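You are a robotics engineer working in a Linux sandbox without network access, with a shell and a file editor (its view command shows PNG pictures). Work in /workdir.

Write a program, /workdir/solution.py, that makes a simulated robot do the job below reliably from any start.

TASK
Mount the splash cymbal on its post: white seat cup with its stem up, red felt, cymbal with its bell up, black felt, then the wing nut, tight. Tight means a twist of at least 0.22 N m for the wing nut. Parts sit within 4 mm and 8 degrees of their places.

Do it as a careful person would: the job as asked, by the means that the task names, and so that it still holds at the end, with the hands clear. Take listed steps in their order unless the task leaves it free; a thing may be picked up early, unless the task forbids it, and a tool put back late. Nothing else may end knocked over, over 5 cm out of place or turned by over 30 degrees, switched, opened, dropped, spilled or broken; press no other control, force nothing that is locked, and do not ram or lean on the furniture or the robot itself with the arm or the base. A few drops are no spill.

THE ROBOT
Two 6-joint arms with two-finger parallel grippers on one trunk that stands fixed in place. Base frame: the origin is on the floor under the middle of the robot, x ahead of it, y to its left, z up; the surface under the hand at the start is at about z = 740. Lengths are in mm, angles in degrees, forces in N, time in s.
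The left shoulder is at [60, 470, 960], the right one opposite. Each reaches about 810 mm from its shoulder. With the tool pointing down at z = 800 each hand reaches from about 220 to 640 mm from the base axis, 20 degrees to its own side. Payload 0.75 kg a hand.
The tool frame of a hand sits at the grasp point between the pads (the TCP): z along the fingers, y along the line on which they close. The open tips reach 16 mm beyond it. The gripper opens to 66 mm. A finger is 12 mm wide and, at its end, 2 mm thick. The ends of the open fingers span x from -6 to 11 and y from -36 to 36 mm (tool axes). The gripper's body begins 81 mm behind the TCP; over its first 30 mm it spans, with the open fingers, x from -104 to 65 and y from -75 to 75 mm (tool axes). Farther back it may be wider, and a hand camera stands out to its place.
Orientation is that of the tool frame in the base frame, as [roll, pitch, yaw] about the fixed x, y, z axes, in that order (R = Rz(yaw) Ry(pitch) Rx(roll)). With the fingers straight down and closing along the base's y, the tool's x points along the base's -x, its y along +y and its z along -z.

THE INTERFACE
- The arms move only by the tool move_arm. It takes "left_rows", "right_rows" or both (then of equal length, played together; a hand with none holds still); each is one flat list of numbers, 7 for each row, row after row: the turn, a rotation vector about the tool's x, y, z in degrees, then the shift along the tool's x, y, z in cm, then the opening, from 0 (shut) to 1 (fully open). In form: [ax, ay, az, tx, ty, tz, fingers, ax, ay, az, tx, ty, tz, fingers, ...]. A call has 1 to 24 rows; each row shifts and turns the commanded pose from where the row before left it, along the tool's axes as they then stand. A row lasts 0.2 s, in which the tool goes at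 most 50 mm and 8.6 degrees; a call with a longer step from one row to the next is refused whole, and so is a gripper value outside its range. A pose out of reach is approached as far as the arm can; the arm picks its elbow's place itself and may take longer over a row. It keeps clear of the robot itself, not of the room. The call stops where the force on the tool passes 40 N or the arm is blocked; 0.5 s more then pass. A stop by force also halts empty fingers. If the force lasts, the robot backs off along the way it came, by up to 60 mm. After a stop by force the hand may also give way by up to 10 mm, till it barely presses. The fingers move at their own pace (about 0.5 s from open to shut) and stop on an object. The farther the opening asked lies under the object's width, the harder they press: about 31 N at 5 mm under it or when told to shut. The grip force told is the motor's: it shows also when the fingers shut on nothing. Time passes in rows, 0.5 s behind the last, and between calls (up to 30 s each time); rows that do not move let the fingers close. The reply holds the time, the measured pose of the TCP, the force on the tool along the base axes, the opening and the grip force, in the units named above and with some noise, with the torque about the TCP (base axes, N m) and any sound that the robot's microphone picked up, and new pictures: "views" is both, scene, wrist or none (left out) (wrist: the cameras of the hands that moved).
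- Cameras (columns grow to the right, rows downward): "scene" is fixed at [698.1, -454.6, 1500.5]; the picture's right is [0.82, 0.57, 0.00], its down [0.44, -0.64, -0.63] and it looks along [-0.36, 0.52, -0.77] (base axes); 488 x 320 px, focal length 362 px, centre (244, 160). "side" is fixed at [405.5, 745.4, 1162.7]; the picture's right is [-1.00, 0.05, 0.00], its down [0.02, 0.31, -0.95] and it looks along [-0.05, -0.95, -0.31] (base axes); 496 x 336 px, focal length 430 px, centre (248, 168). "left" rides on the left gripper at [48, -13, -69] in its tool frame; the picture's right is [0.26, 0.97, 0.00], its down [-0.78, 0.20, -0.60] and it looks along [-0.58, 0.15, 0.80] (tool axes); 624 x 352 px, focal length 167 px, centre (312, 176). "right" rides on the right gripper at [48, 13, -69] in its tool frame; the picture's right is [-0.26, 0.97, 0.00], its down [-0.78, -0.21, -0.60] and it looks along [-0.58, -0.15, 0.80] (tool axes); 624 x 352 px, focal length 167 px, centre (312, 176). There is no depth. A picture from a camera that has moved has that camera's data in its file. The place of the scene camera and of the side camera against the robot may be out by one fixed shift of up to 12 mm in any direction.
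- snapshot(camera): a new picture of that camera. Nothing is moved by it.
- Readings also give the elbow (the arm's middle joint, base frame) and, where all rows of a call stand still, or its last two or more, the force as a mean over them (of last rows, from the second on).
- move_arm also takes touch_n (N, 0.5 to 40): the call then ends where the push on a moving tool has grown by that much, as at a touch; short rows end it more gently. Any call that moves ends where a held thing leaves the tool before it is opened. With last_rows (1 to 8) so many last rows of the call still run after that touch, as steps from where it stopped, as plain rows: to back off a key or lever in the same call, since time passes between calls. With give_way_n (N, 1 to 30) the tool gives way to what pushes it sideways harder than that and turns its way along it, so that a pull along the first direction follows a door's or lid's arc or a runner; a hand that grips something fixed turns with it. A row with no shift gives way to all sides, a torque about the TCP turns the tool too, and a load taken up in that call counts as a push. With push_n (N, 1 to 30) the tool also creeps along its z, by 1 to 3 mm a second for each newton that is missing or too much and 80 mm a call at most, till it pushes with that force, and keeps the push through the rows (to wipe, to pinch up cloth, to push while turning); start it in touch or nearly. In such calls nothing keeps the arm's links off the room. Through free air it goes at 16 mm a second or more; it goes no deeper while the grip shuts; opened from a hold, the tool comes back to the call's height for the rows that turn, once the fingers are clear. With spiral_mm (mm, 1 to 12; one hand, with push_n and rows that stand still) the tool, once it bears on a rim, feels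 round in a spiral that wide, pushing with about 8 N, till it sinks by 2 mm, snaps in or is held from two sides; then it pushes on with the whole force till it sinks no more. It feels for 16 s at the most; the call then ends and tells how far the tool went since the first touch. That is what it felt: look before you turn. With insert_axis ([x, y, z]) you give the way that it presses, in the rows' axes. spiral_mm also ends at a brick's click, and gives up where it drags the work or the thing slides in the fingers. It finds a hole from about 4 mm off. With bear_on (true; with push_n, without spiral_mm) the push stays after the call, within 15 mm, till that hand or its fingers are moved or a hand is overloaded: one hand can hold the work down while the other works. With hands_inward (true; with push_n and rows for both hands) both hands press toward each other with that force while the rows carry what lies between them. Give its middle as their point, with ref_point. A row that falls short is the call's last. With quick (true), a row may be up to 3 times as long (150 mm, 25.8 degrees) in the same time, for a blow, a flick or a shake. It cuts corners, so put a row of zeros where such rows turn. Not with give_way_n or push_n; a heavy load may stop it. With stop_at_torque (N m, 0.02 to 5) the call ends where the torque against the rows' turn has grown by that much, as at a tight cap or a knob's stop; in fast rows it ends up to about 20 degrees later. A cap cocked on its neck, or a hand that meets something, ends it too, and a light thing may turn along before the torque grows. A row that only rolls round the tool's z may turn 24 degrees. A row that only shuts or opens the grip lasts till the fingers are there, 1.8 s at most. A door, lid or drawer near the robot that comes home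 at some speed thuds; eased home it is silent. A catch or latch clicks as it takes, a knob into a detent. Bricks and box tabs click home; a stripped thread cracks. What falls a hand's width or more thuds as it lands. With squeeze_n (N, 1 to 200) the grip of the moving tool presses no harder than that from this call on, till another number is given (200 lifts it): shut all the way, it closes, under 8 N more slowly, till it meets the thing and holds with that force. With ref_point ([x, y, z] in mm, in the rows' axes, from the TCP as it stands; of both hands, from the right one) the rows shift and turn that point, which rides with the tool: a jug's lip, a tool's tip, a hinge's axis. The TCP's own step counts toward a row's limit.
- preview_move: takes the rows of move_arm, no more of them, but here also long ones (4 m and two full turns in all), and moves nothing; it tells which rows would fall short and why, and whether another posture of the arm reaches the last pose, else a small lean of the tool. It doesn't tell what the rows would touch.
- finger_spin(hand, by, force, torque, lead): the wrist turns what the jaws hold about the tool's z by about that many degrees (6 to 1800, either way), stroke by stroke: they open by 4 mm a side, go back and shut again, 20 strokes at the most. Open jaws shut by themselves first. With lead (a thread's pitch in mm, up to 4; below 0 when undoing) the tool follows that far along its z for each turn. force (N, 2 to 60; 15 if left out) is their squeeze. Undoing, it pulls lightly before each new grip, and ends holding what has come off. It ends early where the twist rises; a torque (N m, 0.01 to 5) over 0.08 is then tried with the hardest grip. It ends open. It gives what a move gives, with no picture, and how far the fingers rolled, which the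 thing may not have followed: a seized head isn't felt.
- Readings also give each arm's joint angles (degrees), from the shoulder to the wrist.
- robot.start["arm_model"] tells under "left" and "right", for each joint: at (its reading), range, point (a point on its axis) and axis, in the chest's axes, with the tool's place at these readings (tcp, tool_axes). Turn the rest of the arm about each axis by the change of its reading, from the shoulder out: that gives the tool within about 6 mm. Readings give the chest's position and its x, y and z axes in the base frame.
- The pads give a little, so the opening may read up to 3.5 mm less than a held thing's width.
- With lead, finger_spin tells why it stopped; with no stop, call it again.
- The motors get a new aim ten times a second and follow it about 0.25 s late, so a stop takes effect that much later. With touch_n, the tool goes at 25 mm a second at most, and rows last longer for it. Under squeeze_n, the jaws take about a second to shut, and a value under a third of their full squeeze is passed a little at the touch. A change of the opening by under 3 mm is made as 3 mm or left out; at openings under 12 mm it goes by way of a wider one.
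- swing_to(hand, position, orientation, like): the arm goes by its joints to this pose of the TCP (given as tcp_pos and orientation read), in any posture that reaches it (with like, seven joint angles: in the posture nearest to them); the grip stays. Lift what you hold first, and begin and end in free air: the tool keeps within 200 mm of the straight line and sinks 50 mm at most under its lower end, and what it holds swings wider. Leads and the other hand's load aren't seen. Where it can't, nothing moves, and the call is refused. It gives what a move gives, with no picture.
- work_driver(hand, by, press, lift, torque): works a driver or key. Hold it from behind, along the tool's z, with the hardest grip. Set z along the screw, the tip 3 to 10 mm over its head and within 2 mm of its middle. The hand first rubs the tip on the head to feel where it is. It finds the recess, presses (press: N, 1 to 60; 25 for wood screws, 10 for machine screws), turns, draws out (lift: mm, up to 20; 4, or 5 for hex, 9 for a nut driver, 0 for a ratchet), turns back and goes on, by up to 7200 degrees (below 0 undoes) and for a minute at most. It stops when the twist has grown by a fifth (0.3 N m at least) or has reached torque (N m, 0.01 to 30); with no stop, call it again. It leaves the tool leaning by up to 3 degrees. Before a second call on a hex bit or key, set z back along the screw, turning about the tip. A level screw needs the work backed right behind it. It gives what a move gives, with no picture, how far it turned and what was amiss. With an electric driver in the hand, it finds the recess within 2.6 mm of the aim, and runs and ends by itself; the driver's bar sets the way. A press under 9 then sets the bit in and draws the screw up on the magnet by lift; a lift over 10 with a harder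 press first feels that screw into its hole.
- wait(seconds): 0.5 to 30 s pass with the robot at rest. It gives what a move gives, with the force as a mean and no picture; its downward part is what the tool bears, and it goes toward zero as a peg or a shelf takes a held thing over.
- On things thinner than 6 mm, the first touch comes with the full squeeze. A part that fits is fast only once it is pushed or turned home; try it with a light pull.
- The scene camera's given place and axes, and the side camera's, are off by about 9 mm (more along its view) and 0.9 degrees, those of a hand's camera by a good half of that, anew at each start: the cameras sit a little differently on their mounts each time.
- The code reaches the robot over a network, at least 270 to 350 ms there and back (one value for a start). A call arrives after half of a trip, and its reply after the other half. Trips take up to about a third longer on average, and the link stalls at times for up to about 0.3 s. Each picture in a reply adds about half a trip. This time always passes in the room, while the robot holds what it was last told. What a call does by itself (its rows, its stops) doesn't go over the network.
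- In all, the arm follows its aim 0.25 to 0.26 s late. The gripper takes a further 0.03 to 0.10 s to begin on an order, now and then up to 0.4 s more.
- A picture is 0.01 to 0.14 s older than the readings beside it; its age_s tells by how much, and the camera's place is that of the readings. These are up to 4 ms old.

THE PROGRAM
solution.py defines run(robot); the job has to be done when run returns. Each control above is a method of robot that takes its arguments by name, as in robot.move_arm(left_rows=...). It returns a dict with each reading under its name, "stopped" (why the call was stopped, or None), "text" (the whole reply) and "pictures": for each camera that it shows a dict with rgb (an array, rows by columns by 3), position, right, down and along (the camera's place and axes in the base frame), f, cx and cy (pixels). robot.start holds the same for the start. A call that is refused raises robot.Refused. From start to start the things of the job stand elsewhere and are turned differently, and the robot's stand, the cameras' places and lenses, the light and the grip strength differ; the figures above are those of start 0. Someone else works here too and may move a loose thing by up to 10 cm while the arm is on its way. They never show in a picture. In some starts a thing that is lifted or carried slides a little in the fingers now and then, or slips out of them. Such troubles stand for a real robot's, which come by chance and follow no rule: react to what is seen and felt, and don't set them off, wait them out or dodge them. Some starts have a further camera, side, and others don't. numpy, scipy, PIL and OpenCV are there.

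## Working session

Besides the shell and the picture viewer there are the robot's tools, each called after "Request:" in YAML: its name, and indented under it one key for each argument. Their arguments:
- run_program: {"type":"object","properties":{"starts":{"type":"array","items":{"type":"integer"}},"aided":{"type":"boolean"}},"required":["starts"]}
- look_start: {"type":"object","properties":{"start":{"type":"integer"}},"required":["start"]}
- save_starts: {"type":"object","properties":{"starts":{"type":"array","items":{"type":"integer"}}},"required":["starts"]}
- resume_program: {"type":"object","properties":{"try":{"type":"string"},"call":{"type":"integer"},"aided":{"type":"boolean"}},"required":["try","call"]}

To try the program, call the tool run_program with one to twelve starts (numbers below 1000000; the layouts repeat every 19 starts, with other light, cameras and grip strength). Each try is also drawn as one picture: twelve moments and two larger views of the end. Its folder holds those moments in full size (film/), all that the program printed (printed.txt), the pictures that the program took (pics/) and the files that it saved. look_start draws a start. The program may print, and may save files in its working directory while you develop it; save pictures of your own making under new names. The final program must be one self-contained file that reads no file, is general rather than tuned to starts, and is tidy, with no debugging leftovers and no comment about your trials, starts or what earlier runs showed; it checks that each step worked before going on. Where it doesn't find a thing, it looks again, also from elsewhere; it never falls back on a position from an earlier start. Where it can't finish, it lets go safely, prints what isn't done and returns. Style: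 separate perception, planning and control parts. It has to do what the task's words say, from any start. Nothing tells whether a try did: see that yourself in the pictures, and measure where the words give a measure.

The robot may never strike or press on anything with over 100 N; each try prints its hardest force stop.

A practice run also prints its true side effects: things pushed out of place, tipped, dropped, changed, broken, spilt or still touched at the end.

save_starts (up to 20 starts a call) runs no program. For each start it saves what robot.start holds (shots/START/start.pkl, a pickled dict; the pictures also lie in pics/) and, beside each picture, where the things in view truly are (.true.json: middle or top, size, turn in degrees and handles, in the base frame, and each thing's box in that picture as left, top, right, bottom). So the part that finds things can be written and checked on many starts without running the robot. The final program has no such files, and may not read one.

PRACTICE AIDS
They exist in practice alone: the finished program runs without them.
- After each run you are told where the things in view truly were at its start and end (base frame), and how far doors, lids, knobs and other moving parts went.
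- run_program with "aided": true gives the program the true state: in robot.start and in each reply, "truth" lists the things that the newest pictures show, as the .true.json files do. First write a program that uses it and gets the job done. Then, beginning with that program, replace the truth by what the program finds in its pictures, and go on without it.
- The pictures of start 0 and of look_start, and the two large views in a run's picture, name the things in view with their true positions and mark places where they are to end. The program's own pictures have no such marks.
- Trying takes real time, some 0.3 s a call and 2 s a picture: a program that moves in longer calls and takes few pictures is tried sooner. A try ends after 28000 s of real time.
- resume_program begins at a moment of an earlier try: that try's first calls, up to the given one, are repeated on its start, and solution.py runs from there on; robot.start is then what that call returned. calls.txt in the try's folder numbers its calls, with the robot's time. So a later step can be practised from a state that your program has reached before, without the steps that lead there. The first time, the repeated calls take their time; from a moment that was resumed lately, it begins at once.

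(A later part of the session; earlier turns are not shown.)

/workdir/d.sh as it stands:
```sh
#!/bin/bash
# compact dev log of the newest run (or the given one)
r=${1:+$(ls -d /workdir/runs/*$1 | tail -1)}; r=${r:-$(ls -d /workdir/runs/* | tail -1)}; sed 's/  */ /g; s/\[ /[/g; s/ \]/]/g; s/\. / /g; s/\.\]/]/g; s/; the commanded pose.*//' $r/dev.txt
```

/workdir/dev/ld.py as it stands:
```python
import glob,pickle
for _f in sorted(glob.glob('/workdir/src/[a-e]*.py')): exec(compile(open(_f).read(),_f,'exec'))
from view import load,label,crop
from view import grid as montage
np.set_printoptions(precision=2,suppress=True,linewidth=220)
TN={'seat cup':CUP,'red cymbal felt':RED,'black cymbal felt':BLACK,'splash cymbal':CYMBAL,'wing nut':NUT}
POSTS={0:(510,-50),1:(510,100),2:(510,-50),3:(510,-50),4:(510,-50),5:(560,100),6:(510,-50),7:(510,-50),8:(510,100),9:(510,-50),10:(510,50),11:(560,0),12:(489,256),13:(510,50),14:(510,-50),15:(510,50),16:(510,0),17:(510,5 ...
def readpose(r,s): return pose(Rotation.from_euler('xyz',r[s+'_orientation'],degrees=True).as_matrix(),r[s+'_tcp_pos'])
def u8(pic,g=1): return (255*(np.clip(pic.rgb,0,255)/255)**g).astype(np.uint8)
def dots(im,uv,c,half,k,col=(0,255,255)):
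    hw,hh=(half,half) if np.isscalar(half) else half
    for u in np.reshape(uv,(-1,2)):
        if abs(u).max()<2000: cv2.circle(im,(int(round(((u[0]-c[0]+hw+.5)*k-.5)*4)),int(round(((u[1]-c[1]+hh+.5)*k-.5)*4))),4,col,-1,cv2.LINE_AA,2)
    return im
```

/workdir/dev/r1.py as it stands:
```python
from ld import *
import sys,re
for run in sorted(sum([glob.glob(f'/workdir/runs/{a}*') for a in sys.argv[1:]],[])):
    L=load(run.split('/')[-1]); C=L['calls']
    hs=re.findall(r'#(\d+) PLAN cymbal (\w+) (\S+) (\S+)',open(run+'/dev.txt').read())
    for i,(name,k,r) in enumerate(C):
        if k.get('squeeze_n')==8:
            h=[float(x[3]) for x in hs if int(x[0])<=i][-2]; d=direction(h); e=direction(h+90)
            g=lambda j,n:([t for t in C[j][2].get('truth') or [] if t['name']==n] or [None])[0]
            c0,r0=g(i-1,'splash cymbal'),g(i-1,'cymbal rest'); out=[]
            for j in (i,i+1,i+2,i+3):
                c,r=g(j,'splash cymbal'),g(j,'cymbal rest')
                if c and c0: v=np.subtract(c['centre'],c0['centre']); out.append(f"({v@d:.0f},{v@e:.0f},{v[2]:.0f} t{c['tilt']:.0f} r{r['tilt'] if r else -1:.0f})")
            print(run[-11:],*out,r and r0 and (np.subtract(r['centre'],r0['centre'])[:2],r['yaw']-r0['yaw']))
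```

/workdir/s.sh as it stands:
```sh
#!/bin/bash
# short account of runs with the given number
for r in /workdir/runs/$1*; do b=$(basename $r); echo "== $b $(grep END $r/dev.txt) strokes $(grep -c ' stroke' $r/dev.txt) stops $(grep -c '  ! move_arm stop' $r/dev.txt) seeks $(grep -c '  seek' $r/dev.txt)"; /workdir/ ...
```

Request:
run_program:
  starts: [65,68,71,72,73,74,75]
  aided: true

```text
start 65: the program ran to its end; ended at 738 s after 427 calls; force stops 0; side effects: none; picture: runs/057_start65/film.png
truly, at the start (base frame, mm): seat cup middle [599.0, 33.0, 756.0], turned -119.0 degrees; red cymbal felt middle [504.0, -110.0, 746.0], turned 108.0 degrees; splash cymbal middle [430.0, 313.0, 794.0], turned -126.0 degrees; black cymbal felt middle [537.0, 188.0, 746.0], turned -50.0 degrees; wing nut middle [396.0, 138.0, 750.0], turned 88.0 degrees; cymbal rest middle [430.0, 313.0, 775.0], turned -126.0 degrees; brass base plate middle [450.0, -315.0, 761.0], turned -90.0 degrees; plate rest middle [450.0, -315.0, 747.0], turned -90.0 degrees; pickup cover middle [555.0, -315.0, 748.0], turned -93.0 degrees; pickup leaflet middle [724.0, -230.0, 873.0], turned -90.0 degrees
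truly, at the end (base frame, mm): seat cup middle [510.0, 100.0, 826.0], turned -123.0 degrees; red cymbal felt middle [510.0, 99.0, 824.0], turned 148.0 degrees; splash cymbal middle [430.0, 313.0, 794.0], turned -126.0 degrees; black cymbal felt middle [322.0, 104.0, 746.0], turned 90.0 degrees; wing nut middle [353.0, 5.0, 753.0], turned -3.0 degrees; white spacer middle [430.0, -455.0, 747.0], turned -90.0 degrees; cymbal rest middle [430.0, 313.0, 775.0], turned -126.0 degrees; brass base plate middle [450.0, -315.0, 761.0], turned -90.0 degrees; plate rest middle [450.0, -315.0, 747.0], turned -90.0 degrees; pickup cover middle [555.0, -315.0, 748.0], turned -93.0 degrees
wing nut: it is no longer where it was; trying again
cymbal: it is no longer where it was; trying again
cymbal: it is no longer where it was; trying again
cymbal: it is no longer where it was; trying again
cymbal: it is no longer where it was; trying again
cymbal: it is no longer where it was; trying again
cymbal: it is no longer where it was; trying again
cymbal: it is no longer where it was; trying again
cymbal: it is no longer where it was; trying again
cymbal: it is no longer where it was; trying again
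cymbal: it is no longer where it was; trying again
Stopped: the cymbal could not be handled. Not done: cymbal not mounted, black felt not mounted, wing nut not mounted, wing nut not tight.

start 68: the program ran to its end; ended at 1339 s after 589 calls; force stops 0; side effects: none; picture: runs/057_start68/film.png
truly, at the start (base frame, mm): seat cup middle [425.0, -221.0, 756.0], turned 179.0 degrees; red cymbal felt middle [416.0, -61.0, 746.0], turned -175.0 degrees; splash cymbal middle [538.0, 202.0, 794.0], turned -84.0 degrees; black cymbal felt middle [429.0, -151.0, 746.0], turned -163.0 degrees; wing nut middle [494.0, 73.0, 750.0], turned -152.0 degrees; cymbal rest middle [538.0, 202.0, 775.0], turned -84.0 degrees; brass base plate middle [500.0, -415.0, 761.0], turned -90.0 degrees
truly, at the end (base frame, mm): seat cup middle [560.0, -1.0, 826.0], turned -121.0 degrees; red cymbal felt middle [560.0, 0.0, 824.0], turned -5.0 degrees; splash cymbal middle [560.0, 0.0, 822.0], turned 112.0 degrees; black cymbal felt middle [559.0, 0.0, 838.0], turned -101.0 degrees; wing nut middle [560.0, 0.0, 857.0], turned -130.0 degrees; brass base plate middle [500.0, -415.0, 761.0], turned -90.0 degrees; white spacer middle [480.0, -555.0, 747.0], turned -90.0 degrees
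wing nut: it is no longer where it was; trying again
red felt: stopped in row 5 (right hand): the held thing left the tool; the commanded pose is now the measured one; trying again
cymbal: it is no longer where it was; trying again

start 71: the program ran to its end; ended at 1006 s after 451 calls; force stops 0; side effects: none; picture: runs/057_start71/film.png
truly, at the start (base frame, mm): seat cup middle [547.0, -144.0, 756.0], turned -152.0 degrees; red cymbal felt middle [535.0, 81.0, 746.0], turned -132.0 degrees; splash cymbal middle [421.0, 124.0, 794.0], turned -88.0 degrees; black cymbal felt middle [415.0, -120.0, 746.0], turned 125.0 degrees; wing nut middle [421.0, -209.0, 750.0], turned -53.0 degrees; cymbal rest middle [421.0, 124.0, 775.0], turned -88.0 degrees
truly, at the end (base frame, mm): seat cup middle [510.0, -50.0, 826.0], turned -111.0 degrees; red cymbal felt middle [510.0, -51.0, 824.0], turned 30.0 degrees; splash cymbal middle [511.0, -51.0, 822.0], turned -83.0 degrees; black cymbal felt middle [510.0, -50.0, 837.0], turned 148.0 degrees; wing nut middle [510.0, -50.0, 856.0], turned 40.0 degrees; brass base plate middle [450.0, -465.0, 761.0], turned -90.0 degrees; white spacer middle [430.0, -605.0, 747.0], turned -90.0 degrees; pickup cover middle [555.0, -465.0, 748.0], turned -93.0 degrees
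seat cup: it is no longer where it was; trying again

start 72: the program ran to its end; ended at 1017 s after 420 calls; force stops 0; side effects: none; picture: runs/057_start72/film.png
truly, at the start (base frame, mm): seat cup middle [415.0, 145.0, 756.0], turned -88.0 degrees; red cymbal felt middle [431.0, 11.0, 746.0], turned 23.0 degrees; splash cymbal middle [469.0, 250.0, 794.0], turned -122.0 degrees; black cymbal felt middle [319.0, -160.0, 746.0], turned 13.0 degrees; wing nut middle [438.0, -69.0, 750.0], turned 33.0 degrees; cymbal rest middle [469.0, 250.0, 775.0], turned -122.0 degrees; amplifier leaflet middle [696.0, 270.0, 873.0], turned 90.0 degrees; brass base plate middle [450.0, -365.0, 761.0], turned -90.0 degrees; pickup cover middle [555.0, -365.0, 748.0], turned -93.0 degrees
truly, at the end (base frame, mm): seat cup middle [510.0, 49.0, 826.0], turned -169.0 degrees; red cymbal felt middle [509.0, 49.0, 824.0], turned -18.0 degrees; splash cymbal middle [510.0, 50.0, 822.0], turned -156.0 degrees; black cymbal felt middle [510.0, 49.0, 838.0], turned -112.0 degrees; wing nut middle [510.0, 50.0, 857.0], turned 119.0 degrees; white spacer middle [430.0, -505.0, 747.0], turned -90.0 degrees; brass base plate middle [450.0, -365.0, 761.0], turned -90.0 degrees; cymbal rest middle [467.0, 252.0, 775.0], turned -123.0 degrees; pickup cover middle [555.0, -365.0, 748.0], turned -93.0 degrees
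wing nut: it is no longer where it was; trying again

start 73: the program ran to its end; ended at 1078 s after 487 calls; force stops 0; side effects: none; picture: runs/057_start73/film.png
truly, at the start (base frame, mm): seat cup middle [363.0, 117.0, 756.0], turned 12.0 degrees; red cymbal felt middle [320.0, -216.0, 746.0], turned -152.0 degrees; splash cymbal middle [486.0, 177.0, 794.0], turned -91.0 degrees; black cymbal felt middle [371.0, -32.0, 746.0], turned 61.0 degrees; wing nut middle [497.0, -147.0, 750.0], turned 86.0 degrees; cymbal rest middle [486.0, 177.0, 775.0], turned -91.0 degrees; brass base plate middle [450.0, -415.0, 761.0], turned -90.0 degrees
truly, at the end (base frame, mm): seat cup middle [510.0, -1.0, 826.0], turned -148.0 degrees; red cymbal felt middle [510.0, 0.0, 824.0], turned 7.0 degrees; splash cymbal middle [509.0, 0.0, 822.0], turned 175.0 degrees; black cymbal felt middle [510.0, -1.0, 838.0], turned -68.0 degrees; wing nut middle [510.0, 0.0, 856.0], turned -102.0 degrees; brass base plate middle [450.0, -415.0, 761.0], turned -90.0 degrees; white spacer middle [430.0, -555.0, 747.0], turned -90.0 degrees; pickup cover middle [555.0, -415.0, 748.0], turned -93.0 degrees
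wing nut: it is no longer where it was; trying again
cymbal: it is no longer where it was; trying again

start 74: the program ran to its end; ended at 1015 s after 416 calls; force stops 0; side effects: none; picture: runs/057_start74/film.png
truly, at the start (base frame, mm): seat cup middle [542.0, -27.0, 756.0], turned 106.0 degrees; red cymbal felt middle [414.0, -43.0, 746.0], turned -131.0 degrees; splash cymbal middle [468.0, 237.0, 794.0], turned -104.0 degrees; black cymbal felt middle [407.0, -183.0, 746.0], turned 85.0 degrees; wing nut middle [477.0, -62.0, 750.0], turned -106.0 degrees; cymbal rest middle [468.0, 237.0, 775.0], turned -104.0 degrees; amplifier leaflet middle [696.0, 270.0, 873.0], turned 90.0 degrees; brass base plate middle [450.0, -365.0, 761.0], turned -90.0 degrees; pickup cover middle [555.0, -365.0, 748.0], turned -93.0 degrees
truly, at the end (base frame, mm): seat cup middle [510.0, 50.0, 826.0], turned 93.0 degrees; red cymbal felt middle [509.0, 50.0, 824.0], turned -110.0 degrees; splash cymbal middle [509.0, 50.0, 822.0], turned -96.0 degrees; black cymbal felt middle [510.0, 49.0, 838.0], turned 125.0 degrees; wing nut middle [510.0, 50.0, 856.0], turned 29.0 degrees; white spacer middle [430.0, -505.0, 747.0], turned -90.0 degrees; brass base plate middle [450.0, -365.0, 761.0], turned -90.0 degrees; cymbal rest middle [467.0, 238.0, 775.0], turned -104.0 degrees; pickup cover middle [555.0, -365.0, 748.0], turned -93.0 degrees

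start 75: the program ran to its end; ended at 988 s after 430 calls; force stops 1, the hardest at 40 N; side effects: none; picture: runs/057_start75/film.png
truly, at the start (base frame, mm): seat cup middle [503.0, 135.0, 756.0], turned -179.0 degrees; red cymbal felt middle [396.0, -167.0, 746.0], turned -135.0 degrees; splash cymbal middle [452.0, 277.0, 794.0], turned -75.0 degrees; black cymbal felt middle [538.0, -54.0, 746.0], turned -135.0 degrees; wing nut middle [444.0, -71.0, 750.0], turned -139.0 degrees; cymbal rest middle [452.0, 277.0, 775.0], turned -75.0 degrees; amplifier leaflet middle [696.0, 270.0, 873.0], turned 90.0 degrees
truly, at the end (base frame, mm): seat cup middle [510.0, 50.0, 826.0], turned -110.0 degrees; red cymbal felt middle [510.0, 51.0, 824.0], turned -85.0 degrees; splash cymbal middle [510.0, 50.0, 822.0], turned -104.0 degrees; black cymbal felt middle [510.0, 51.0, 838.0], turned 163.0 degrees; wing nut middle [510.0, 50.0, 856.0], turned 94.0 degrees; white spacer middle [430.0, -505.0, 747.0], turned -90.0 degrees; brass base plate middle [450.0, -365.0, 761.0], turned -90.0 degrees; cymbal rest middle [452.0, 277.0, 775.0], turned -75.0 degrees; pickup cover middle [555.0, -365.0, 748.0], turned -93.0 degrees
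wing nut: it is no longer where it was; trying again
wing nut: stopped in row 4 (left hand): the held thing left the tool; the commanded pose is now the measured one; trying again
```

```bash
cd /workdir; ./s.sh 057 1 | grep -vE "REFUSED|PRINT" | sed -E 's/(stroke . [A-Za-z]+).*(( [^ ]+){4} off)/\1\2/' | cut -c1-200; cd dev; python r1.py 057
```

```text
== 057_start65 #427 END t 737.7 strokes 0 stops 0 seeks 0
== 057_start68 #585 END t 1338.4 strokes 21 stops 4 seeks 1
#580 stroke l True -43:0.26 -41:0.36 -40:0.60 -39:0.71 off [4.4 4.2 5.4]
== 057_start71 #446 END t 1006.0 strokes 14 stops 7 seeks 1
#441 stroke r True 35:0.06 58:0.06! 56:0.40 56:0.87 off [3.3 0 6.3]
== 057_start72 #420 END t 1016.6 strokes 14 stops 10 seeks 4
#415 stroke l True 69:0.23 70:0.39 71:0.63 72:0.76 off [0 2.9 -1.2]
== 057_start73 #487 END t 1078.3 strokes 14 stops 9 seeks 3
#482 stroke l True from -61 -13:0.10 35:0.06 51:0.00! 44:0.01 46:0.07 48:0.05 50:0.03 52:0.14 54:0.20 56:-0.03 58:0.05 60:0.06 62:0.07 66:0.02! 59:0.02 61:0.06 64:0.02 66:0.05 67:0.10 69:0.09 72:0.12 
== 057_start74 #416 END t 1014.9 strokes 15 stops 9 seeks 1
#411 stroke l True -25:0.11 -24:0.31 -23:0.50 -22:0.78 off [2.4 1.9 -0.2]
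== 057_start75 #428 END t 987.8 strokes 14 stops 5 seeks 2
#408 ! move_arm stopped in row 3 (left hand): the force on the tool passed its limit at 40 N (the readings
#423 stroke l True 91:0.29 93:0.33 93:0.66 94:0.89 off [-0.6 1.5 -2.2]
057_start68 (2,-1,1 t2 r0) (0,0,5 t18 r0) (0,0,5 t18 r0) (0,-3,114 t12 r0) (array([-1.,  0.]), -1.0)
057_start71 (1,-1,1 t2 r0) (0,-1,5 t17 r0) (-1,-0,5 t17 r0) (-2,-2,112 t12 r0) (array([-1., -1.]), 1.0)
057_start72 (1,1,1 t5 r0) (-1,-0,5 t17 r0) (-1,-0,5 t17 r0) (-3,-0,114 t12 r0) (array([-2.,  2.]), -1.0)
057_start73 (1,0,1 t2 r0) (-1,-0,5 t18 r0) (-1,-0,5 t18 r0) (-2,-1,118 t11 r0) (array([-1.,  1.]), -1.0)
057_start74 (2,-1,1 t4 r0) (0,0,5 t17 r0) (0,0,5 t17 r0) (-3,-2,114 t12 r0) (array([-1.,  1.]), 0.0)
057_start75 (1,-1,1 t2 r0) (0,0,5 t17 r0) (0,0,5 t18 r0) (-1,-1,118 t11 r0) (array([0., 0.]), 0.0)
```

```bash
cd /workdir; ./d.sh 057_start65 | grep -B9 -m2 "cymbal: it is no" | cut -c1-140; ./d.sh 057_start68 | grep -B5 -m1 "cymbal: it is no" | cut -c1-140;  ./d.sh 057_start73 | grep -B5 -m1 "cymbal: it is no" | cut -c1-140
```

```text
#195 look l [344 15 849] corr [-0.1 -0.1 0.1] PycRB
#195 match wing nut [0.6, 0.27] [356 2.8 752.5] y-3 t0 true [353 5 753] y-3 t0 z0
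#195 PLAN cymbal left 90 -50 -45 5
#195 PLAN cymbal left 90 -50 -45 5
#198 look l [382 325 976] corr [-0.3 1 -0.3] PYCR
#198 match cymbal [0.89] [435 312.8 793.7] y-0 t0 true [430 313 794] y-126 t0 z44
#198 route 3
#203 look l [358 402 905] corr [0.6 -0.7 1.8] PCRY
#205 look l [360 399 817] corr [0.6 0.3 -0.3] CRBy
#205 PRINT cymbal: it is no longer where it was; trying again
--
#219 look l [344 14 850] corr [-0.2 -0.3 0.1] PcRyB
#219 match wing nut [0.63, 0.29] [356.1 2.6 752.5] y175 t0 true [353 5 753] y-3 t0 z0
#219 PLAN cymbal left 90 -50 -45 5
#219 PLAN cymbal left 90 -50 -45 5
#222 look l [382 325 976] corr [-0.3 0.7 -0.2] PCRY
#222 match cymbal [0.9] [434.8 312.2 793.8] y-0 t0 true [430 313 794] y-126 t0 z44
#222 route 3
#227 look l [358 402 904] corr [-0.2 -0.7 1.1] PCRY
#229 look l [359 399 816] corr [0.1 0 -0.3] CRBy
#229 PRINT cymbal: it is no longer where it was; trying again
#197 PLAN cymbal left 90 -50 -50 3
#200 look l [491 216 981] corr [0.2 0.5 -0.4] PYCR
#200 match cymbal [0.92] [545 203.4 793.8] y0 t0 true [538 202 794] y-84 t0 z44
#203 look l [466 294 912] corr [0.6 -0.2 0] PCRBY
#205 look l [470 290 817] corr [0.1 0 0] By
#205 PRINT cymbal: it is no longer where it was; trying again
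#161 PLAN cymbal left 90 -50 -50 4
#164 look l [437 190 976] corr [1.2 0.2 0.2] PYCR
#164 match cymbal [0.89] [487.7 177.6 793.7] y0 t0 true [486 177 794] y-91 t0 z44
#167 look l [408 269 904] corr [0 -0.5 0.2] PCRY
#169 look l [412 266 816] corr [0.4 0.1 0.4] CBy
#169 PRINT cymbal: it is no longer where it was; trying again
```

```bash
cd /workdir; ls; wc -l src/*; cat src/e_job.py
```

```text
d.sh
dev
mk.sh
pics
postpos.py
posts.json
rs.sh
runs
s.sh
shots
solution.py
src
src_old
start0
survey.py
v
  205 src/a_geometry.py
  123 src/b1_shapes.py
  340 src/b2_pictures.py
  251 src/b3_world.py
  370 src/c_planning.py
  149 src/d_control.py
  548 src/e_job.py
 1986 total


@dataclass
class Load:
    """A part in a hand. held is its pose in the tool frame; way_back puts it back and leaves it."""
    name: str
    arm: Arm
    grasp: Grasp
    held: np.ndarray
    way_back: list

    @property
    def pose(self):
        return self.arm.pose @ self.held

    @property
    def gripped(self):
        return self.arm.opening > 0.55 * self.grasp.width


class Cell:
    """Both arms with what is known of the room: travelling, looking and searching."""

    PARKING = (320, 450, 1090)
    # For the left hand, and mirrored for the right: its place, its tilt, and the way its camera faces.
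    SURVEY = [(360, 300, 1050, 5, 25), (400, 130, 1050, 15, -5), (400, 90, 1042, 8, 95),
              (470, 140, 1045, 10, -20), (400, 90, 1042, 8, -100), (335, -20, 1042, 17, -25)]
    SEARCH = [(x, y) for y in (0, -150, 150, -300, 300) for x in (400, 550)]

    def __init__(self, robot):
        chest = np.round(robot.start["chest position"], -1)
        self.world = World({side: Kinematics(robot.start["arm_model"][side], chest) for side in SIDES})
        self.arms = {side: Arm(robot, side, self.world) for side in SIDES}
        self.height_map = HeightMap()
        self.load = None
        self.parked = {}
        for side, mirror in zip(SIDES, (1, -1)):
            T = pose(hand_axes(0), np.multiply(self.PARKING, [1, mirror, 1]))
            self.parked[side] = min(self.world.kinematics[side].postures(T), key=lambda q: abs(q[3]))

    def other(self, arm):
        return self.arms[SIDES[arm.side == "left"]]

    def room(self, *without):
        """The room with the idle arm parked."""
        return Room(self.world, self.height_map, self.world.things(without), self.parked)

    def room_now(self, arm):
        """The room for an arm, with the other arm and its load where they are."""
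        carried = [(SHAPES[self.load.name], self.load.pose)] if self.load and self.load.arm is not arm else []
        return Room(self.world, self.height_map, self.world.things() + carried,
                    {side: self.arms[side].q for side in SIDES})

    # ---- travelling

    def _swing(self, arm, goal):
        for q in self.room_now(arm).route(arm.side, arm.q, goal, arm.opening):
            arm.swing(q)

    def park(self, arm):
        if abs(arm.q - self.parked[arm.side]).max() > 6:
            self._swing(arm, self.parked[arm.side])

    def travel(self, arm, path):
        """Bring a hand to the start of a path. The other arm makes way, unless it holds a part."""
        if not self.load or self.load.arm is arm:
            self.park(self.other(arm))
        self._swing(arm, self.room().posture(arm.side, path))

    def rise(self, arm, height=165):
        """Lift the finger tips to this height over the table."""
        lift = TABLE + height - apply(arm.pose, TIP)[2]
        if lift > 5:
            arm.line(self.room().raised(arm.side, arm.pose, lift), 14)

    # ---- looking

    def look(self, arm, hidden_by=()):
        """A view, learnt from, and for each landmark in it whether it is there."""
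        view = arm.photograph()
        for shape, T in hidden_by:
            view.cover(apply(T, shape.corners), 6)
        return view, self.world.observe(view)

    def look_at(self, target, distance, sides=SIDES, used=None):
        """A view of the target from a pose other than the used ones, to which it is added."""
        used = [] if used is None else used
        mounts = {side: arm.mount for side, arm in self.arms.items()}
        side, T = self.room().viewpoint(sides, mounts, target, distance, (25, 35, 45, 55), used)
        used.append(T)
        self.travel(self.arms[side], [T])
        self.arms[side].grip(FULL_OPENING)
        return self.look(self.arms[side])[0]

    def survey(self):
        """Look over the whole table: find the round things, the free room, and the errors of the arms."""
        world, views = self.world, []
        for side, mirror in zip(SIDES, (1, -1)):
            for x, y, z, tilt, facing in self.SURVEY:
                point = np.array([x, y * mirror, z])
                heading = heading_of(point - world.kinematics[side].shoulder)
                self.travel(self.arms[side], [pose(hand_axes(heading, tilt, heading - facing * mirror), point)])
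                views.append(self.arms[side].photograph())
        anywhere = np.array(list(product(range(250, 700, 6), range(-440, 440, 6))), float)
        for name in (POST, CYMBAL, RED, BLACK, CUP):
            world.find(name, views, anywhere)
        sightings = [world.observe(view) for view in views]
        for name in list(world.attitudes):
            if sum(2 * there[name] - 1 for there in sightings if name in there) <= 0:
                world.forget(name)
        self.height_map.carve([world.aim(view) for view in views], world.things())
        return views

    def inspect(self, name, sides=SIDES):
        """Look at a thing from near and note how it lies; False if it is not there."""
        world = self.world
        view = self.look_at(world.middle(name), 130 + 1.8 * SHAPES[name].radius, sides)
        match = world.match(name, view, [shift(world.middle(name) * [1, 1, 0]) @ T for T in attitudes(name, True)], 16)
        world.forget(name)
        if match and discount(view, name, match, world.things()).score > RECOGNISED[name]:
            world.put(name, match.pose, 3)
            self.height_map.carve([], world.things())
        return name in world.attitudes

    def locate(self, name, views=(), near=None):
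        """Find a thing: at and round the place near, in the views, or anywhere on the table."""
        world, used, lost = self.world, [], near is not None
        if lost:
            world.put(name, shift([*near[:2], TABLE + ON_REST * (name == CYMBAL)]), 20)
            if self.inspect(name):
                return
        for target in [None] * bool(views) + [near] * 3 * lost + self.SEARCH * 2:
            if target is not None:
                views = [self.look_at(np.r_[target[:2], TABLE], 230 + 1.5 * SHAPES[name].radius, used=used)]
            places = self.height_map.table_places()
            for _ in range(3):
                if not world.find(name, views, places, lost):
                    break
                places = places[norm(places - world.middle(name)[:2]) > 25]
                if self.inspect(name):
                    return
        raise Deadlock(f"the {name} was not found")

    def confirm(self, name, arm):
        """Look at a thing that the hand is about to take; a setback if it has gone."""
        world = self.world
        view, there = self.look(arm)
        if not world.is_landmark(name):
            poses = [turn_about(world.middle(name), Z * angle) @ world.place(name) for angle in range(-12, 13, 4)]
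            match = world.match(name, view, poses, 7)
            there[name] = not match or match.score > 0.65 * RECOGNISED[name]
            if match and there[name]:
                world.put(name, match.pose, 3)
        if not there.get(name, True):
            raise Setback("it is no longer where it was")


# ======================================================================================
# The job
# ======================================================================================

class Job(Cell):
    """The steps of the job. Each takes a part's name and tells whether it is done."""

    ATTEMPTS = 10
    SQUEEZE = {CUP: 15, RED: 4, BLACK: 4, NUT: 14}
    # The twists (N m) at which a stroke pauses, and which the nut has to stand at rest; the felt's drag is in them.
    STIFF, TIGHT = 0.5, 0.7

    def __init__(self, robot):
        super().__init__(robot)
        self.reserved = []
        self.last_at = {}
        self.tight = False

    def run(self):
        self.find_all(self.survey())
        self.clear_way()
        for name in PARTS:
            self.persist(name, {CYMBAL: self.mount_cymbal, NUT: self.fasten}.get(name, self.mount))

    def finish(self):
        """Let go and park both arms."""
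        for _ in range(3):
            with suppress(Setback):
                self.let_go()
                for arm in self.arms.values():
                    self.park(arm)
                return

    def unfinished(self):
        return [f"{name} not mounted" for name in PARTS if name not in self.world.on_post] + \
            ["wing nut not tight"] * (not self.tight)

    def find_all(self, views):
        for name in (POST, *PARTS):
            if name not in self.world.attitudes:
                self.locate(name, views)
        self.world.tie(REST, CYMBAL, shift(Z * TABLE), 1.0)

    def persist(self, name, step):
        """Repeat a step until it is done, finding its part anew after setbacks."""
        for _ in range(self.ATTEMPTS):
            try:
                if name not in self.world.attitudes:
                    self.let_go()
                    self.find_again(name)
                self.last_at[name] = self.world.middle(name)
                if step(name):
                    return
            except Setback as setback:
                print(f"{name}: {setback}; trying again")
                self.world.forget(name)
        raise Deadlock(f"the {name} could not be handled")

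    def find_again(self, name):
        near, seat, used = self.last_at.get(name), self.seat(name)[:3, 3], []
        over_post = near is not None and norm((near - seat)[:2]) < 30 and near[2] > seat[2] - 15
        for _ in range(2):
            if over_post and name not in self.world.attitudes:
                self.sits(name, self.look_at(seat, 110 + 1.8 * SHAPES[name].radius, used=used))
        if name not in self.world.attitudes:
            self.locate(name, near=near)

    def let_go(self):
        """Put back whatever is held, and lift the hands clear."""
        load = self.load
        if load:
            load.arm.grip(0)
            if load.gripped:
                self.rise(load.arm)
                self.lower(load.arm, load.way_back[0])
            self.last_at[load.name] = apply(load.pose, SHAPES[load.name].middle)
            self.release(load.way_back[1:] if load.gripped else [])
        for arm in self.arms.values():
            self.rise(arm)
            arm.grip(FULL_OPENING)

    def release(self, way_out=()):
        """Open the hand that holds the load, and draw it back through the poses."""
        load, self.load = self.load, None
        load.arm.grip(load.grasp.opening)
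        for T in way_out:
            load.arm.line(T, 6)

    def lower(self, arm, goal):
        """Bring a hand down to a goal on the table."""
        path = [self.room().raised(arm.side, goal, height) for height in (150, 20, 0)]
        self.travel(arm, path)
        arm.line(path[1])
        arm.line(goal, 3, free=False)

    # ---- the post

    def seat(self, name, height=None):
        return shift([*self.world.place(POST)[:2, 3], TABLE + (SEATS[name] if height is None else height)])

    def stack_under(self, name):
        return [(SHAPES[POST], self.world.place(POST))] + \
            [(SHAPES[under], self.seat(under)) for under in PARTS[:PARTS.index(name)]]

    def sits(self, name, view):
        """Whether the view shows the part at its seat or, the nut, on its thread; notes one stuck higher up."""
        world, seat = self.world, self.seat(name)
        if name == CYMBAL:
            T, share = fit_cymbal(view, seat, world.things([name]))
            if share > 0.4 and norm(apply(T, HOLE) - apply(seat, HOLE)) < 6:
                world.stack(name, T if angle_between(T[:3, 2], Z) > 2.5 else seat)
        else:
            score, T = find_on_post(name, view, seat, world.things([name])) or (0, seat)
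            if score > RECOGNISED_ON_POST[name]:
                if name == NUT or T[2, 3] < seat[2, 3] + 3.5:
                    world.stack(name, T if name == NUT else seat)
                else:
                    world.tie(name, POST, shift(Z * T[2, 3]), 0.8)
        return name in world.on_post

    # ---- the small parts

    def plan(self, name):
        at_post = self.room(POST, *PARTS[:PARTS.index(name) + 1])
        reserved = self.reserved if name in (BLACK, NUT) and CYMBAL not in self.world.on_post else []
        move = plan_part(name, self.world.place(name), self.seat(name), self.room(name),
                         at_post.furnished(self.stack_under(name)), at_post, reserved)
        if move.cost > HOPELESS:
            raise Setback("it lies where no hand can take it")
        return move

    def make_ready(self, name):
        """Bring a part a move nearer to standing where it can be taken for mounting."""
        move = self.plan(name)
        if not move.mounts:
            self.put_down(self.take(name, move), move.goal)
        return move.mounts

    def mount(self, name):
        if name not in self.world.on_post:
            move = self.plan(name)
            (self.put_on if move.mounts else self.put_down)(self.take(name, move), move.goal)
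        return name in self.world.on_post

    def take(self, name, move):
        world, room, grasp = self.world, self.room(), move.grasp
        arm, spin = self.arms[grasp.side], inv(world.place(name)) @ move.start
        hand = lambda height: room.raised(arm.side, world.place(name) @ spin @ grasp.hand, height)
        self.travel(arm, [hand(height) for height in (150, 45, 0)])
        arm.grip(grasp.opening)
        self.confirm(name, arm)
        for height, pace in ((50, 12), (15, 6)):
            arm.line(hand(height), pace)
            self.confirm(name, arm)
        arm.settle(hand(15), 2.5)
        if not arm.line(hand(0), 4, free=False) or gap(hand(0), arm.pose)[5] > 5:
            raise Setback("the fingers did not get down")
        home, held = arm.pose, inv(arm.pose) @ world.place(name) @ spin
        held[1, 3] = inv(grasp.hand)[1, 3]
        for more in (0, 2, 5, 9):  # fingers that drag on the table need more
            if arm.opening > grasp.width + 5:
                arm.grip(0, squeeze_n=self.SQUEEZE[name] + more)
        if abs(arm.opening - grasp.width) > 7:
            arm.grip(grasp.opening)
            raise Setback("the grip missed")
        world.forget(name)
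        self.load = Load(name, arm, grasp, held, [shift(2 * Z) @ home])
        arm.line(room.raised(arm.side, home, 40), 10)
        arm.grip(0, squeeze_n=self.SQUEEZE[name])
        self.see_load()
        self.rise(arm)
        return self.load

    def see_load(self):
        """Measure how the part sits in the fingers; a setback if it is gone."""
        load = self.load
        shape = shape_in_hand(load.name, load.arm.opening)
        view = self.look(load.arm, [(shape, load.pose)])[0]
        T, share = fit_in_hand(view, shape, load.pose, self.world.things())
        if not load.gripped:
            raise Setback("it slipped out of the fingers")
        if share > 0.4:
            load.held = inv(load.arm.pose) @ T

    def put_down(self, load, goal):
        self.lower(load.arm, shift(0.5 * Z) @ goal @ inv(load.held))
        if not load.gripped:
            raise Setback("it slipped out of the fingers")
        self.release()
        self.last_at[load.name] = apply(goal, SHAPES[load.name].middle)
        self.rise(load.arm)
        self.locate(load.name, near=self.last_at[load.name])

    def put_on(self, load, goal):
        """Thread the part onto the rod, lower it to its seat, let go and see that it sits there."""
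        name, arm, planned = load.name, load.arm, (goal @ load.grasp.hand)[:3, :3]

        def over(height, aside=(0, 0, 0)):
            R = level_hand(self.room(), arm.side, planned, load.held, self.seat(name))
            return hand_at(self.seat(name, height)[:3, 3] + aside, R, load.held[:3, 3])

        height = lambda: load.pose[2, 3] - TABLE
        self.travel(arm, [over(152), over(SEATS[name])])
        entered = 107 if name in FELTS else 113
        for aside in [(0, 0, 0), (0, 0, 0), *ring(2.5, 0, 4)]:
            arm.line(over(135), 6)
            self.see_load()
            if angle_between((over(135) @ load.held)[:3, 2], Z) > 12:
                raise Setback("it has tipped in the fingers")
            arm.line(over(126, aside), 3)
            arm.settle(over(126, aside))
            arm.line(over(entered, aside), 2.5, free=False)
            if name == NUT or name == CUP and height() > entered + 2.5:
                arm.seek(5, 4)
            felt_height = height()
            self.see_load()
            if max(felt_height, height()) < entered + 2.5 and norm(gap(load.pose, self.seat(name))[3:5]) < 8:
                break
        else:
            raise Setback("it would not go onto the rod")
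        for stop in () if name == NUT else (98, SEATS[name] + 1):
            arm.line(over(stop), 3, free=False)
            if name == CUP and height() > stop + 2.5:
                arm.seek(5, 4)
        self.last_at[name] = goal[:3, 3]
        self.release()
        self.rise(arm, 150)
        if not self.sits(name, self.look(arm)[0]):
            self.world.forget(name)

    # ---- the cymbal

    def plan_cymbal(self, *ignored):
        rest = [(SHAPES[REST], self.world.place(REST))]
        return plan_cymbal(self.world.place(CYMBAL), self.seat(CYMBAL)[:3, 3],
                           self.room(POST, REST, *PARTS[:3], *ignored), self.stack_under(CYMBAL), rest)

    def clear_way(self):
        """Stand the last two parts up, out of the way of the hand that will take the cymbal.

        One that is hidden or out of reach may lie under the cymbal; it is left till its turn.
        """
        grip, freer = self.plan_cymbal(NUT), self.plan_cymbal(NUT, BLACK)
        grip = freer if freer.cost + EXTRA_MOVE < grip.cost else grip
        self.reserved = grip.corridors(self.world.place(CYMBAL), self.seat(CYMBAL)[:3, 3])
        for name in (NUT, BLACK):
            with suppress(Deadlock):
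                self.persist(name, self.make_ready)

    def mount_cymbal(self, name):
        world = self.world
        if name in world.on_post:
            return True
        for other in (BLACK, NUT):
            with suppress(Deadlock):
                if other in world.attitudes:
                    self.locate(other, near=self.last_at[other])
        grip = self.plan_cymbal()
        if grip.cost > self.plan_cymbal(NUT, BLACK).cost + 2 * EXTRA_MOVE:
            self.clear_way()
            grip = self.plan_cymbal()
        if grip.cost > HOPELESS:
            raise Setback("it lies where no hand can take it")
        if self.inspect(name, [grip.side]):
            world.tie(REST, CYMBAL, shift(Z * TABLE), 1.0)
            self.hang(self.pinch(grip), grip)
        return name in world.on_post

    def pinch(self, grip):
        """Take the cymbal off its rest and carry it over the post."""
        world, arm, post = self.world, self.arms[grip.side], self.seat(CYMBAL)[:3, 3]
        approach = lambda: grip.approach(world.place(CYMBAL))
        self.travel(arm, grip.whole_way(world.place(CYMBAL), post))
        arm.grip(grip.OPENING)
        for stage, pace in ((1, 12), (2, 5)):
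            self.confirm(CYMBAL, arm)
            arm.line(approach()[stage], pace)
        self.look(arm)
        arm.settle(approach()[2], 2.5)
        arm.line(approach()[3], 5, free=False)
        place = world.place(CYMBAL)
        world.forget(CYMBAL)
        self.load = Load(CYMBAL, arm, Grasp(grip.side, inv(grip.held()), grip.RELEASE, 1.0), grip.held(), grip.way_back(place))
        arm.grip(0, squeeze_n=8)
        arm.line(self.load.way_back[0], 3, free=False)
        arm.grip(0, squeeze_n=200)
        carry = grip.carry(place, post)
        for T, pace in ((carry[0], 6), (carry[-1], 14)):
            if not self.load.gripped:
                raise Setback("it slipped out of the fingers")
            arm.line(T, pace)
        return self.load

    def see_cymbal(self, watcher):
        """Measure how the cymbal hangs in the other hand's fingers; a setback if it is gone."""
        load = self.load
        view = self.look(watcher, [(SHAPES[CYMBAL], load.pose)])[0]
        T, share = fit_cymbal(view, load.pose, [(finger_shape(load.arm.opening), load.arm.pose)] + self.world.things())
        if share < 0.4:
            raise Setback("it is not seen in the fingers")
        load.held = inv(load.arm.pose) @ T

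    def hang(self, load, grip):
        """Lower the cymbal onto the post under the eye of the other hand's camera."""
        arm, watcher, R = load.arm, self.other(load.arm), load.arm.pose[:3, :3]
        over = lambda height: hand_at(self.seat(CYMBAL, height)[:3, 3], R, apply(load.held, HOLE))
        self.travel(watcher, [self.room_now(watcher).viewpoint(
            [watcher.side], {watcher.side: watcher.mount}, self.seat(CYMBAL, 85)[:3, 3], 260, (42, 50, 58))[1]])
        self.see_cymbal(watcher)
        for _ in range(4):
            arm.line(over(134), 6)
            self.see_cymbal(watcher)
            arm.line(over(125), 3)
            arm.settle(over(125))
            arm.line(over(108), 3, free=False)
            self.see_cymbal(watcher)
            if apply(load.pose, HOLE)[2] < TABLE + 113:
                break
        else:
            raise Setback("it would not go onto the rod")
        arm.line(over(100), 3, free=False)
        self.see_cymbal(watcher)
        arm.line(over(94), 3, free=False)
        self.last_at[CYMBAL] = self.seat(CYMBAL)[:3, 3]
        self.release(grip.release(self.seat(CYMBAL)[:3, 3])[2:])
        self.sits(CYMBAL, self.look(watcher, [(SHAPES[CYMBAL], self.seat(CYMBAL))])[0])
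        self.park(watcher)

    # ---- the nut

    def fasten(self, name):
        """Mount the nut and turn it stroke by stroke; where a stroke fails, the other arm takes over."""
        if not self.mount(name):
            return False
        nut = self.world.place(NUT)
        forks, arm = plan_forks(nut, self.room(NUT, POST, CUP, RED, BLACK)), None
        for _ in range(30):
            fork = forks[0]
            if arm is not self.arms[fork.side]:
                self.let_go()
                arm = self.arms[fork.side]
                self.travel(arm, fork.sweep(nut))
                nut = self.see_nut(arm)
            locked = self.stroke(arm, fork, nut)
            nut = self.see_nut(arm)
            if locked and nut[2, 3] < TABLE + SEATS[NUT] + 3.5:
                self.tight = True
                return True
            if abs(wrap(fork.roll(nut) + fork.CONTACT - fork.LAST_ROLL, 180)) > 25:
                forks.reverse()
        raise Deadlock("the nut does not get tight")

    def see_nut(self, arm):
        view = self.look(arm)[0]
        self.world.forget(NUT)
        if not self.sits(NUT, view):
            raise Setback("it is not seen on the rod")
        nut = self.world.place(NUT)
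        return shift(Z * max(TABLE + SEATS[NUT] - nut[2, 3], 0)) @ nut

    def stroke(self, arm, fork, nut):
        """Push the wings round clockwise; True if they come to a stop that stands the full twist."""
        first, locked = fork.first_roll(nut), False
        arm.roll(first - fork.roll(arm.pose))
        arm.line(fork.hand(nut, first), 2)
        arm.settle(fork.hand(nut, first), 2.5)
        arm.relax()
        arm.grip(fork.opening)
        centred = arm.pose
        for _ in range(10):
            remaining = fork.LAST_ROLL - fork.roll(arm.pose)
            arm.roll(min(remaining, 48), 2, stop_at_torque=self.STIFF)
            if norm(gap(centred, arm.pose)[3:5]) > 9 or not arm.stopped and remaining < 48:
                break
            stiff = "torque" in (arm.stopped or "")
            if arm.stopped or arm.twist > 0.2:
                arm.line(fork.hand(nut, fork.roll(arm.pose) - 8), 2, free=False)
            if locked := stiff and arm.twist_up(self.TIGHT, 20):
                break
        arm.roll(-25, 8)
        arm.grip(FULL_OPENING)
        return locked


def run(robot):
    job = Job(robot)
    try:
        job.run()
    except (Deadlock, Setback, robot.Refused) as problem:
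        print(f"Stopped: {problem}. Not done: {', '.join(job.unfinished())}.")
    job.finish()
```

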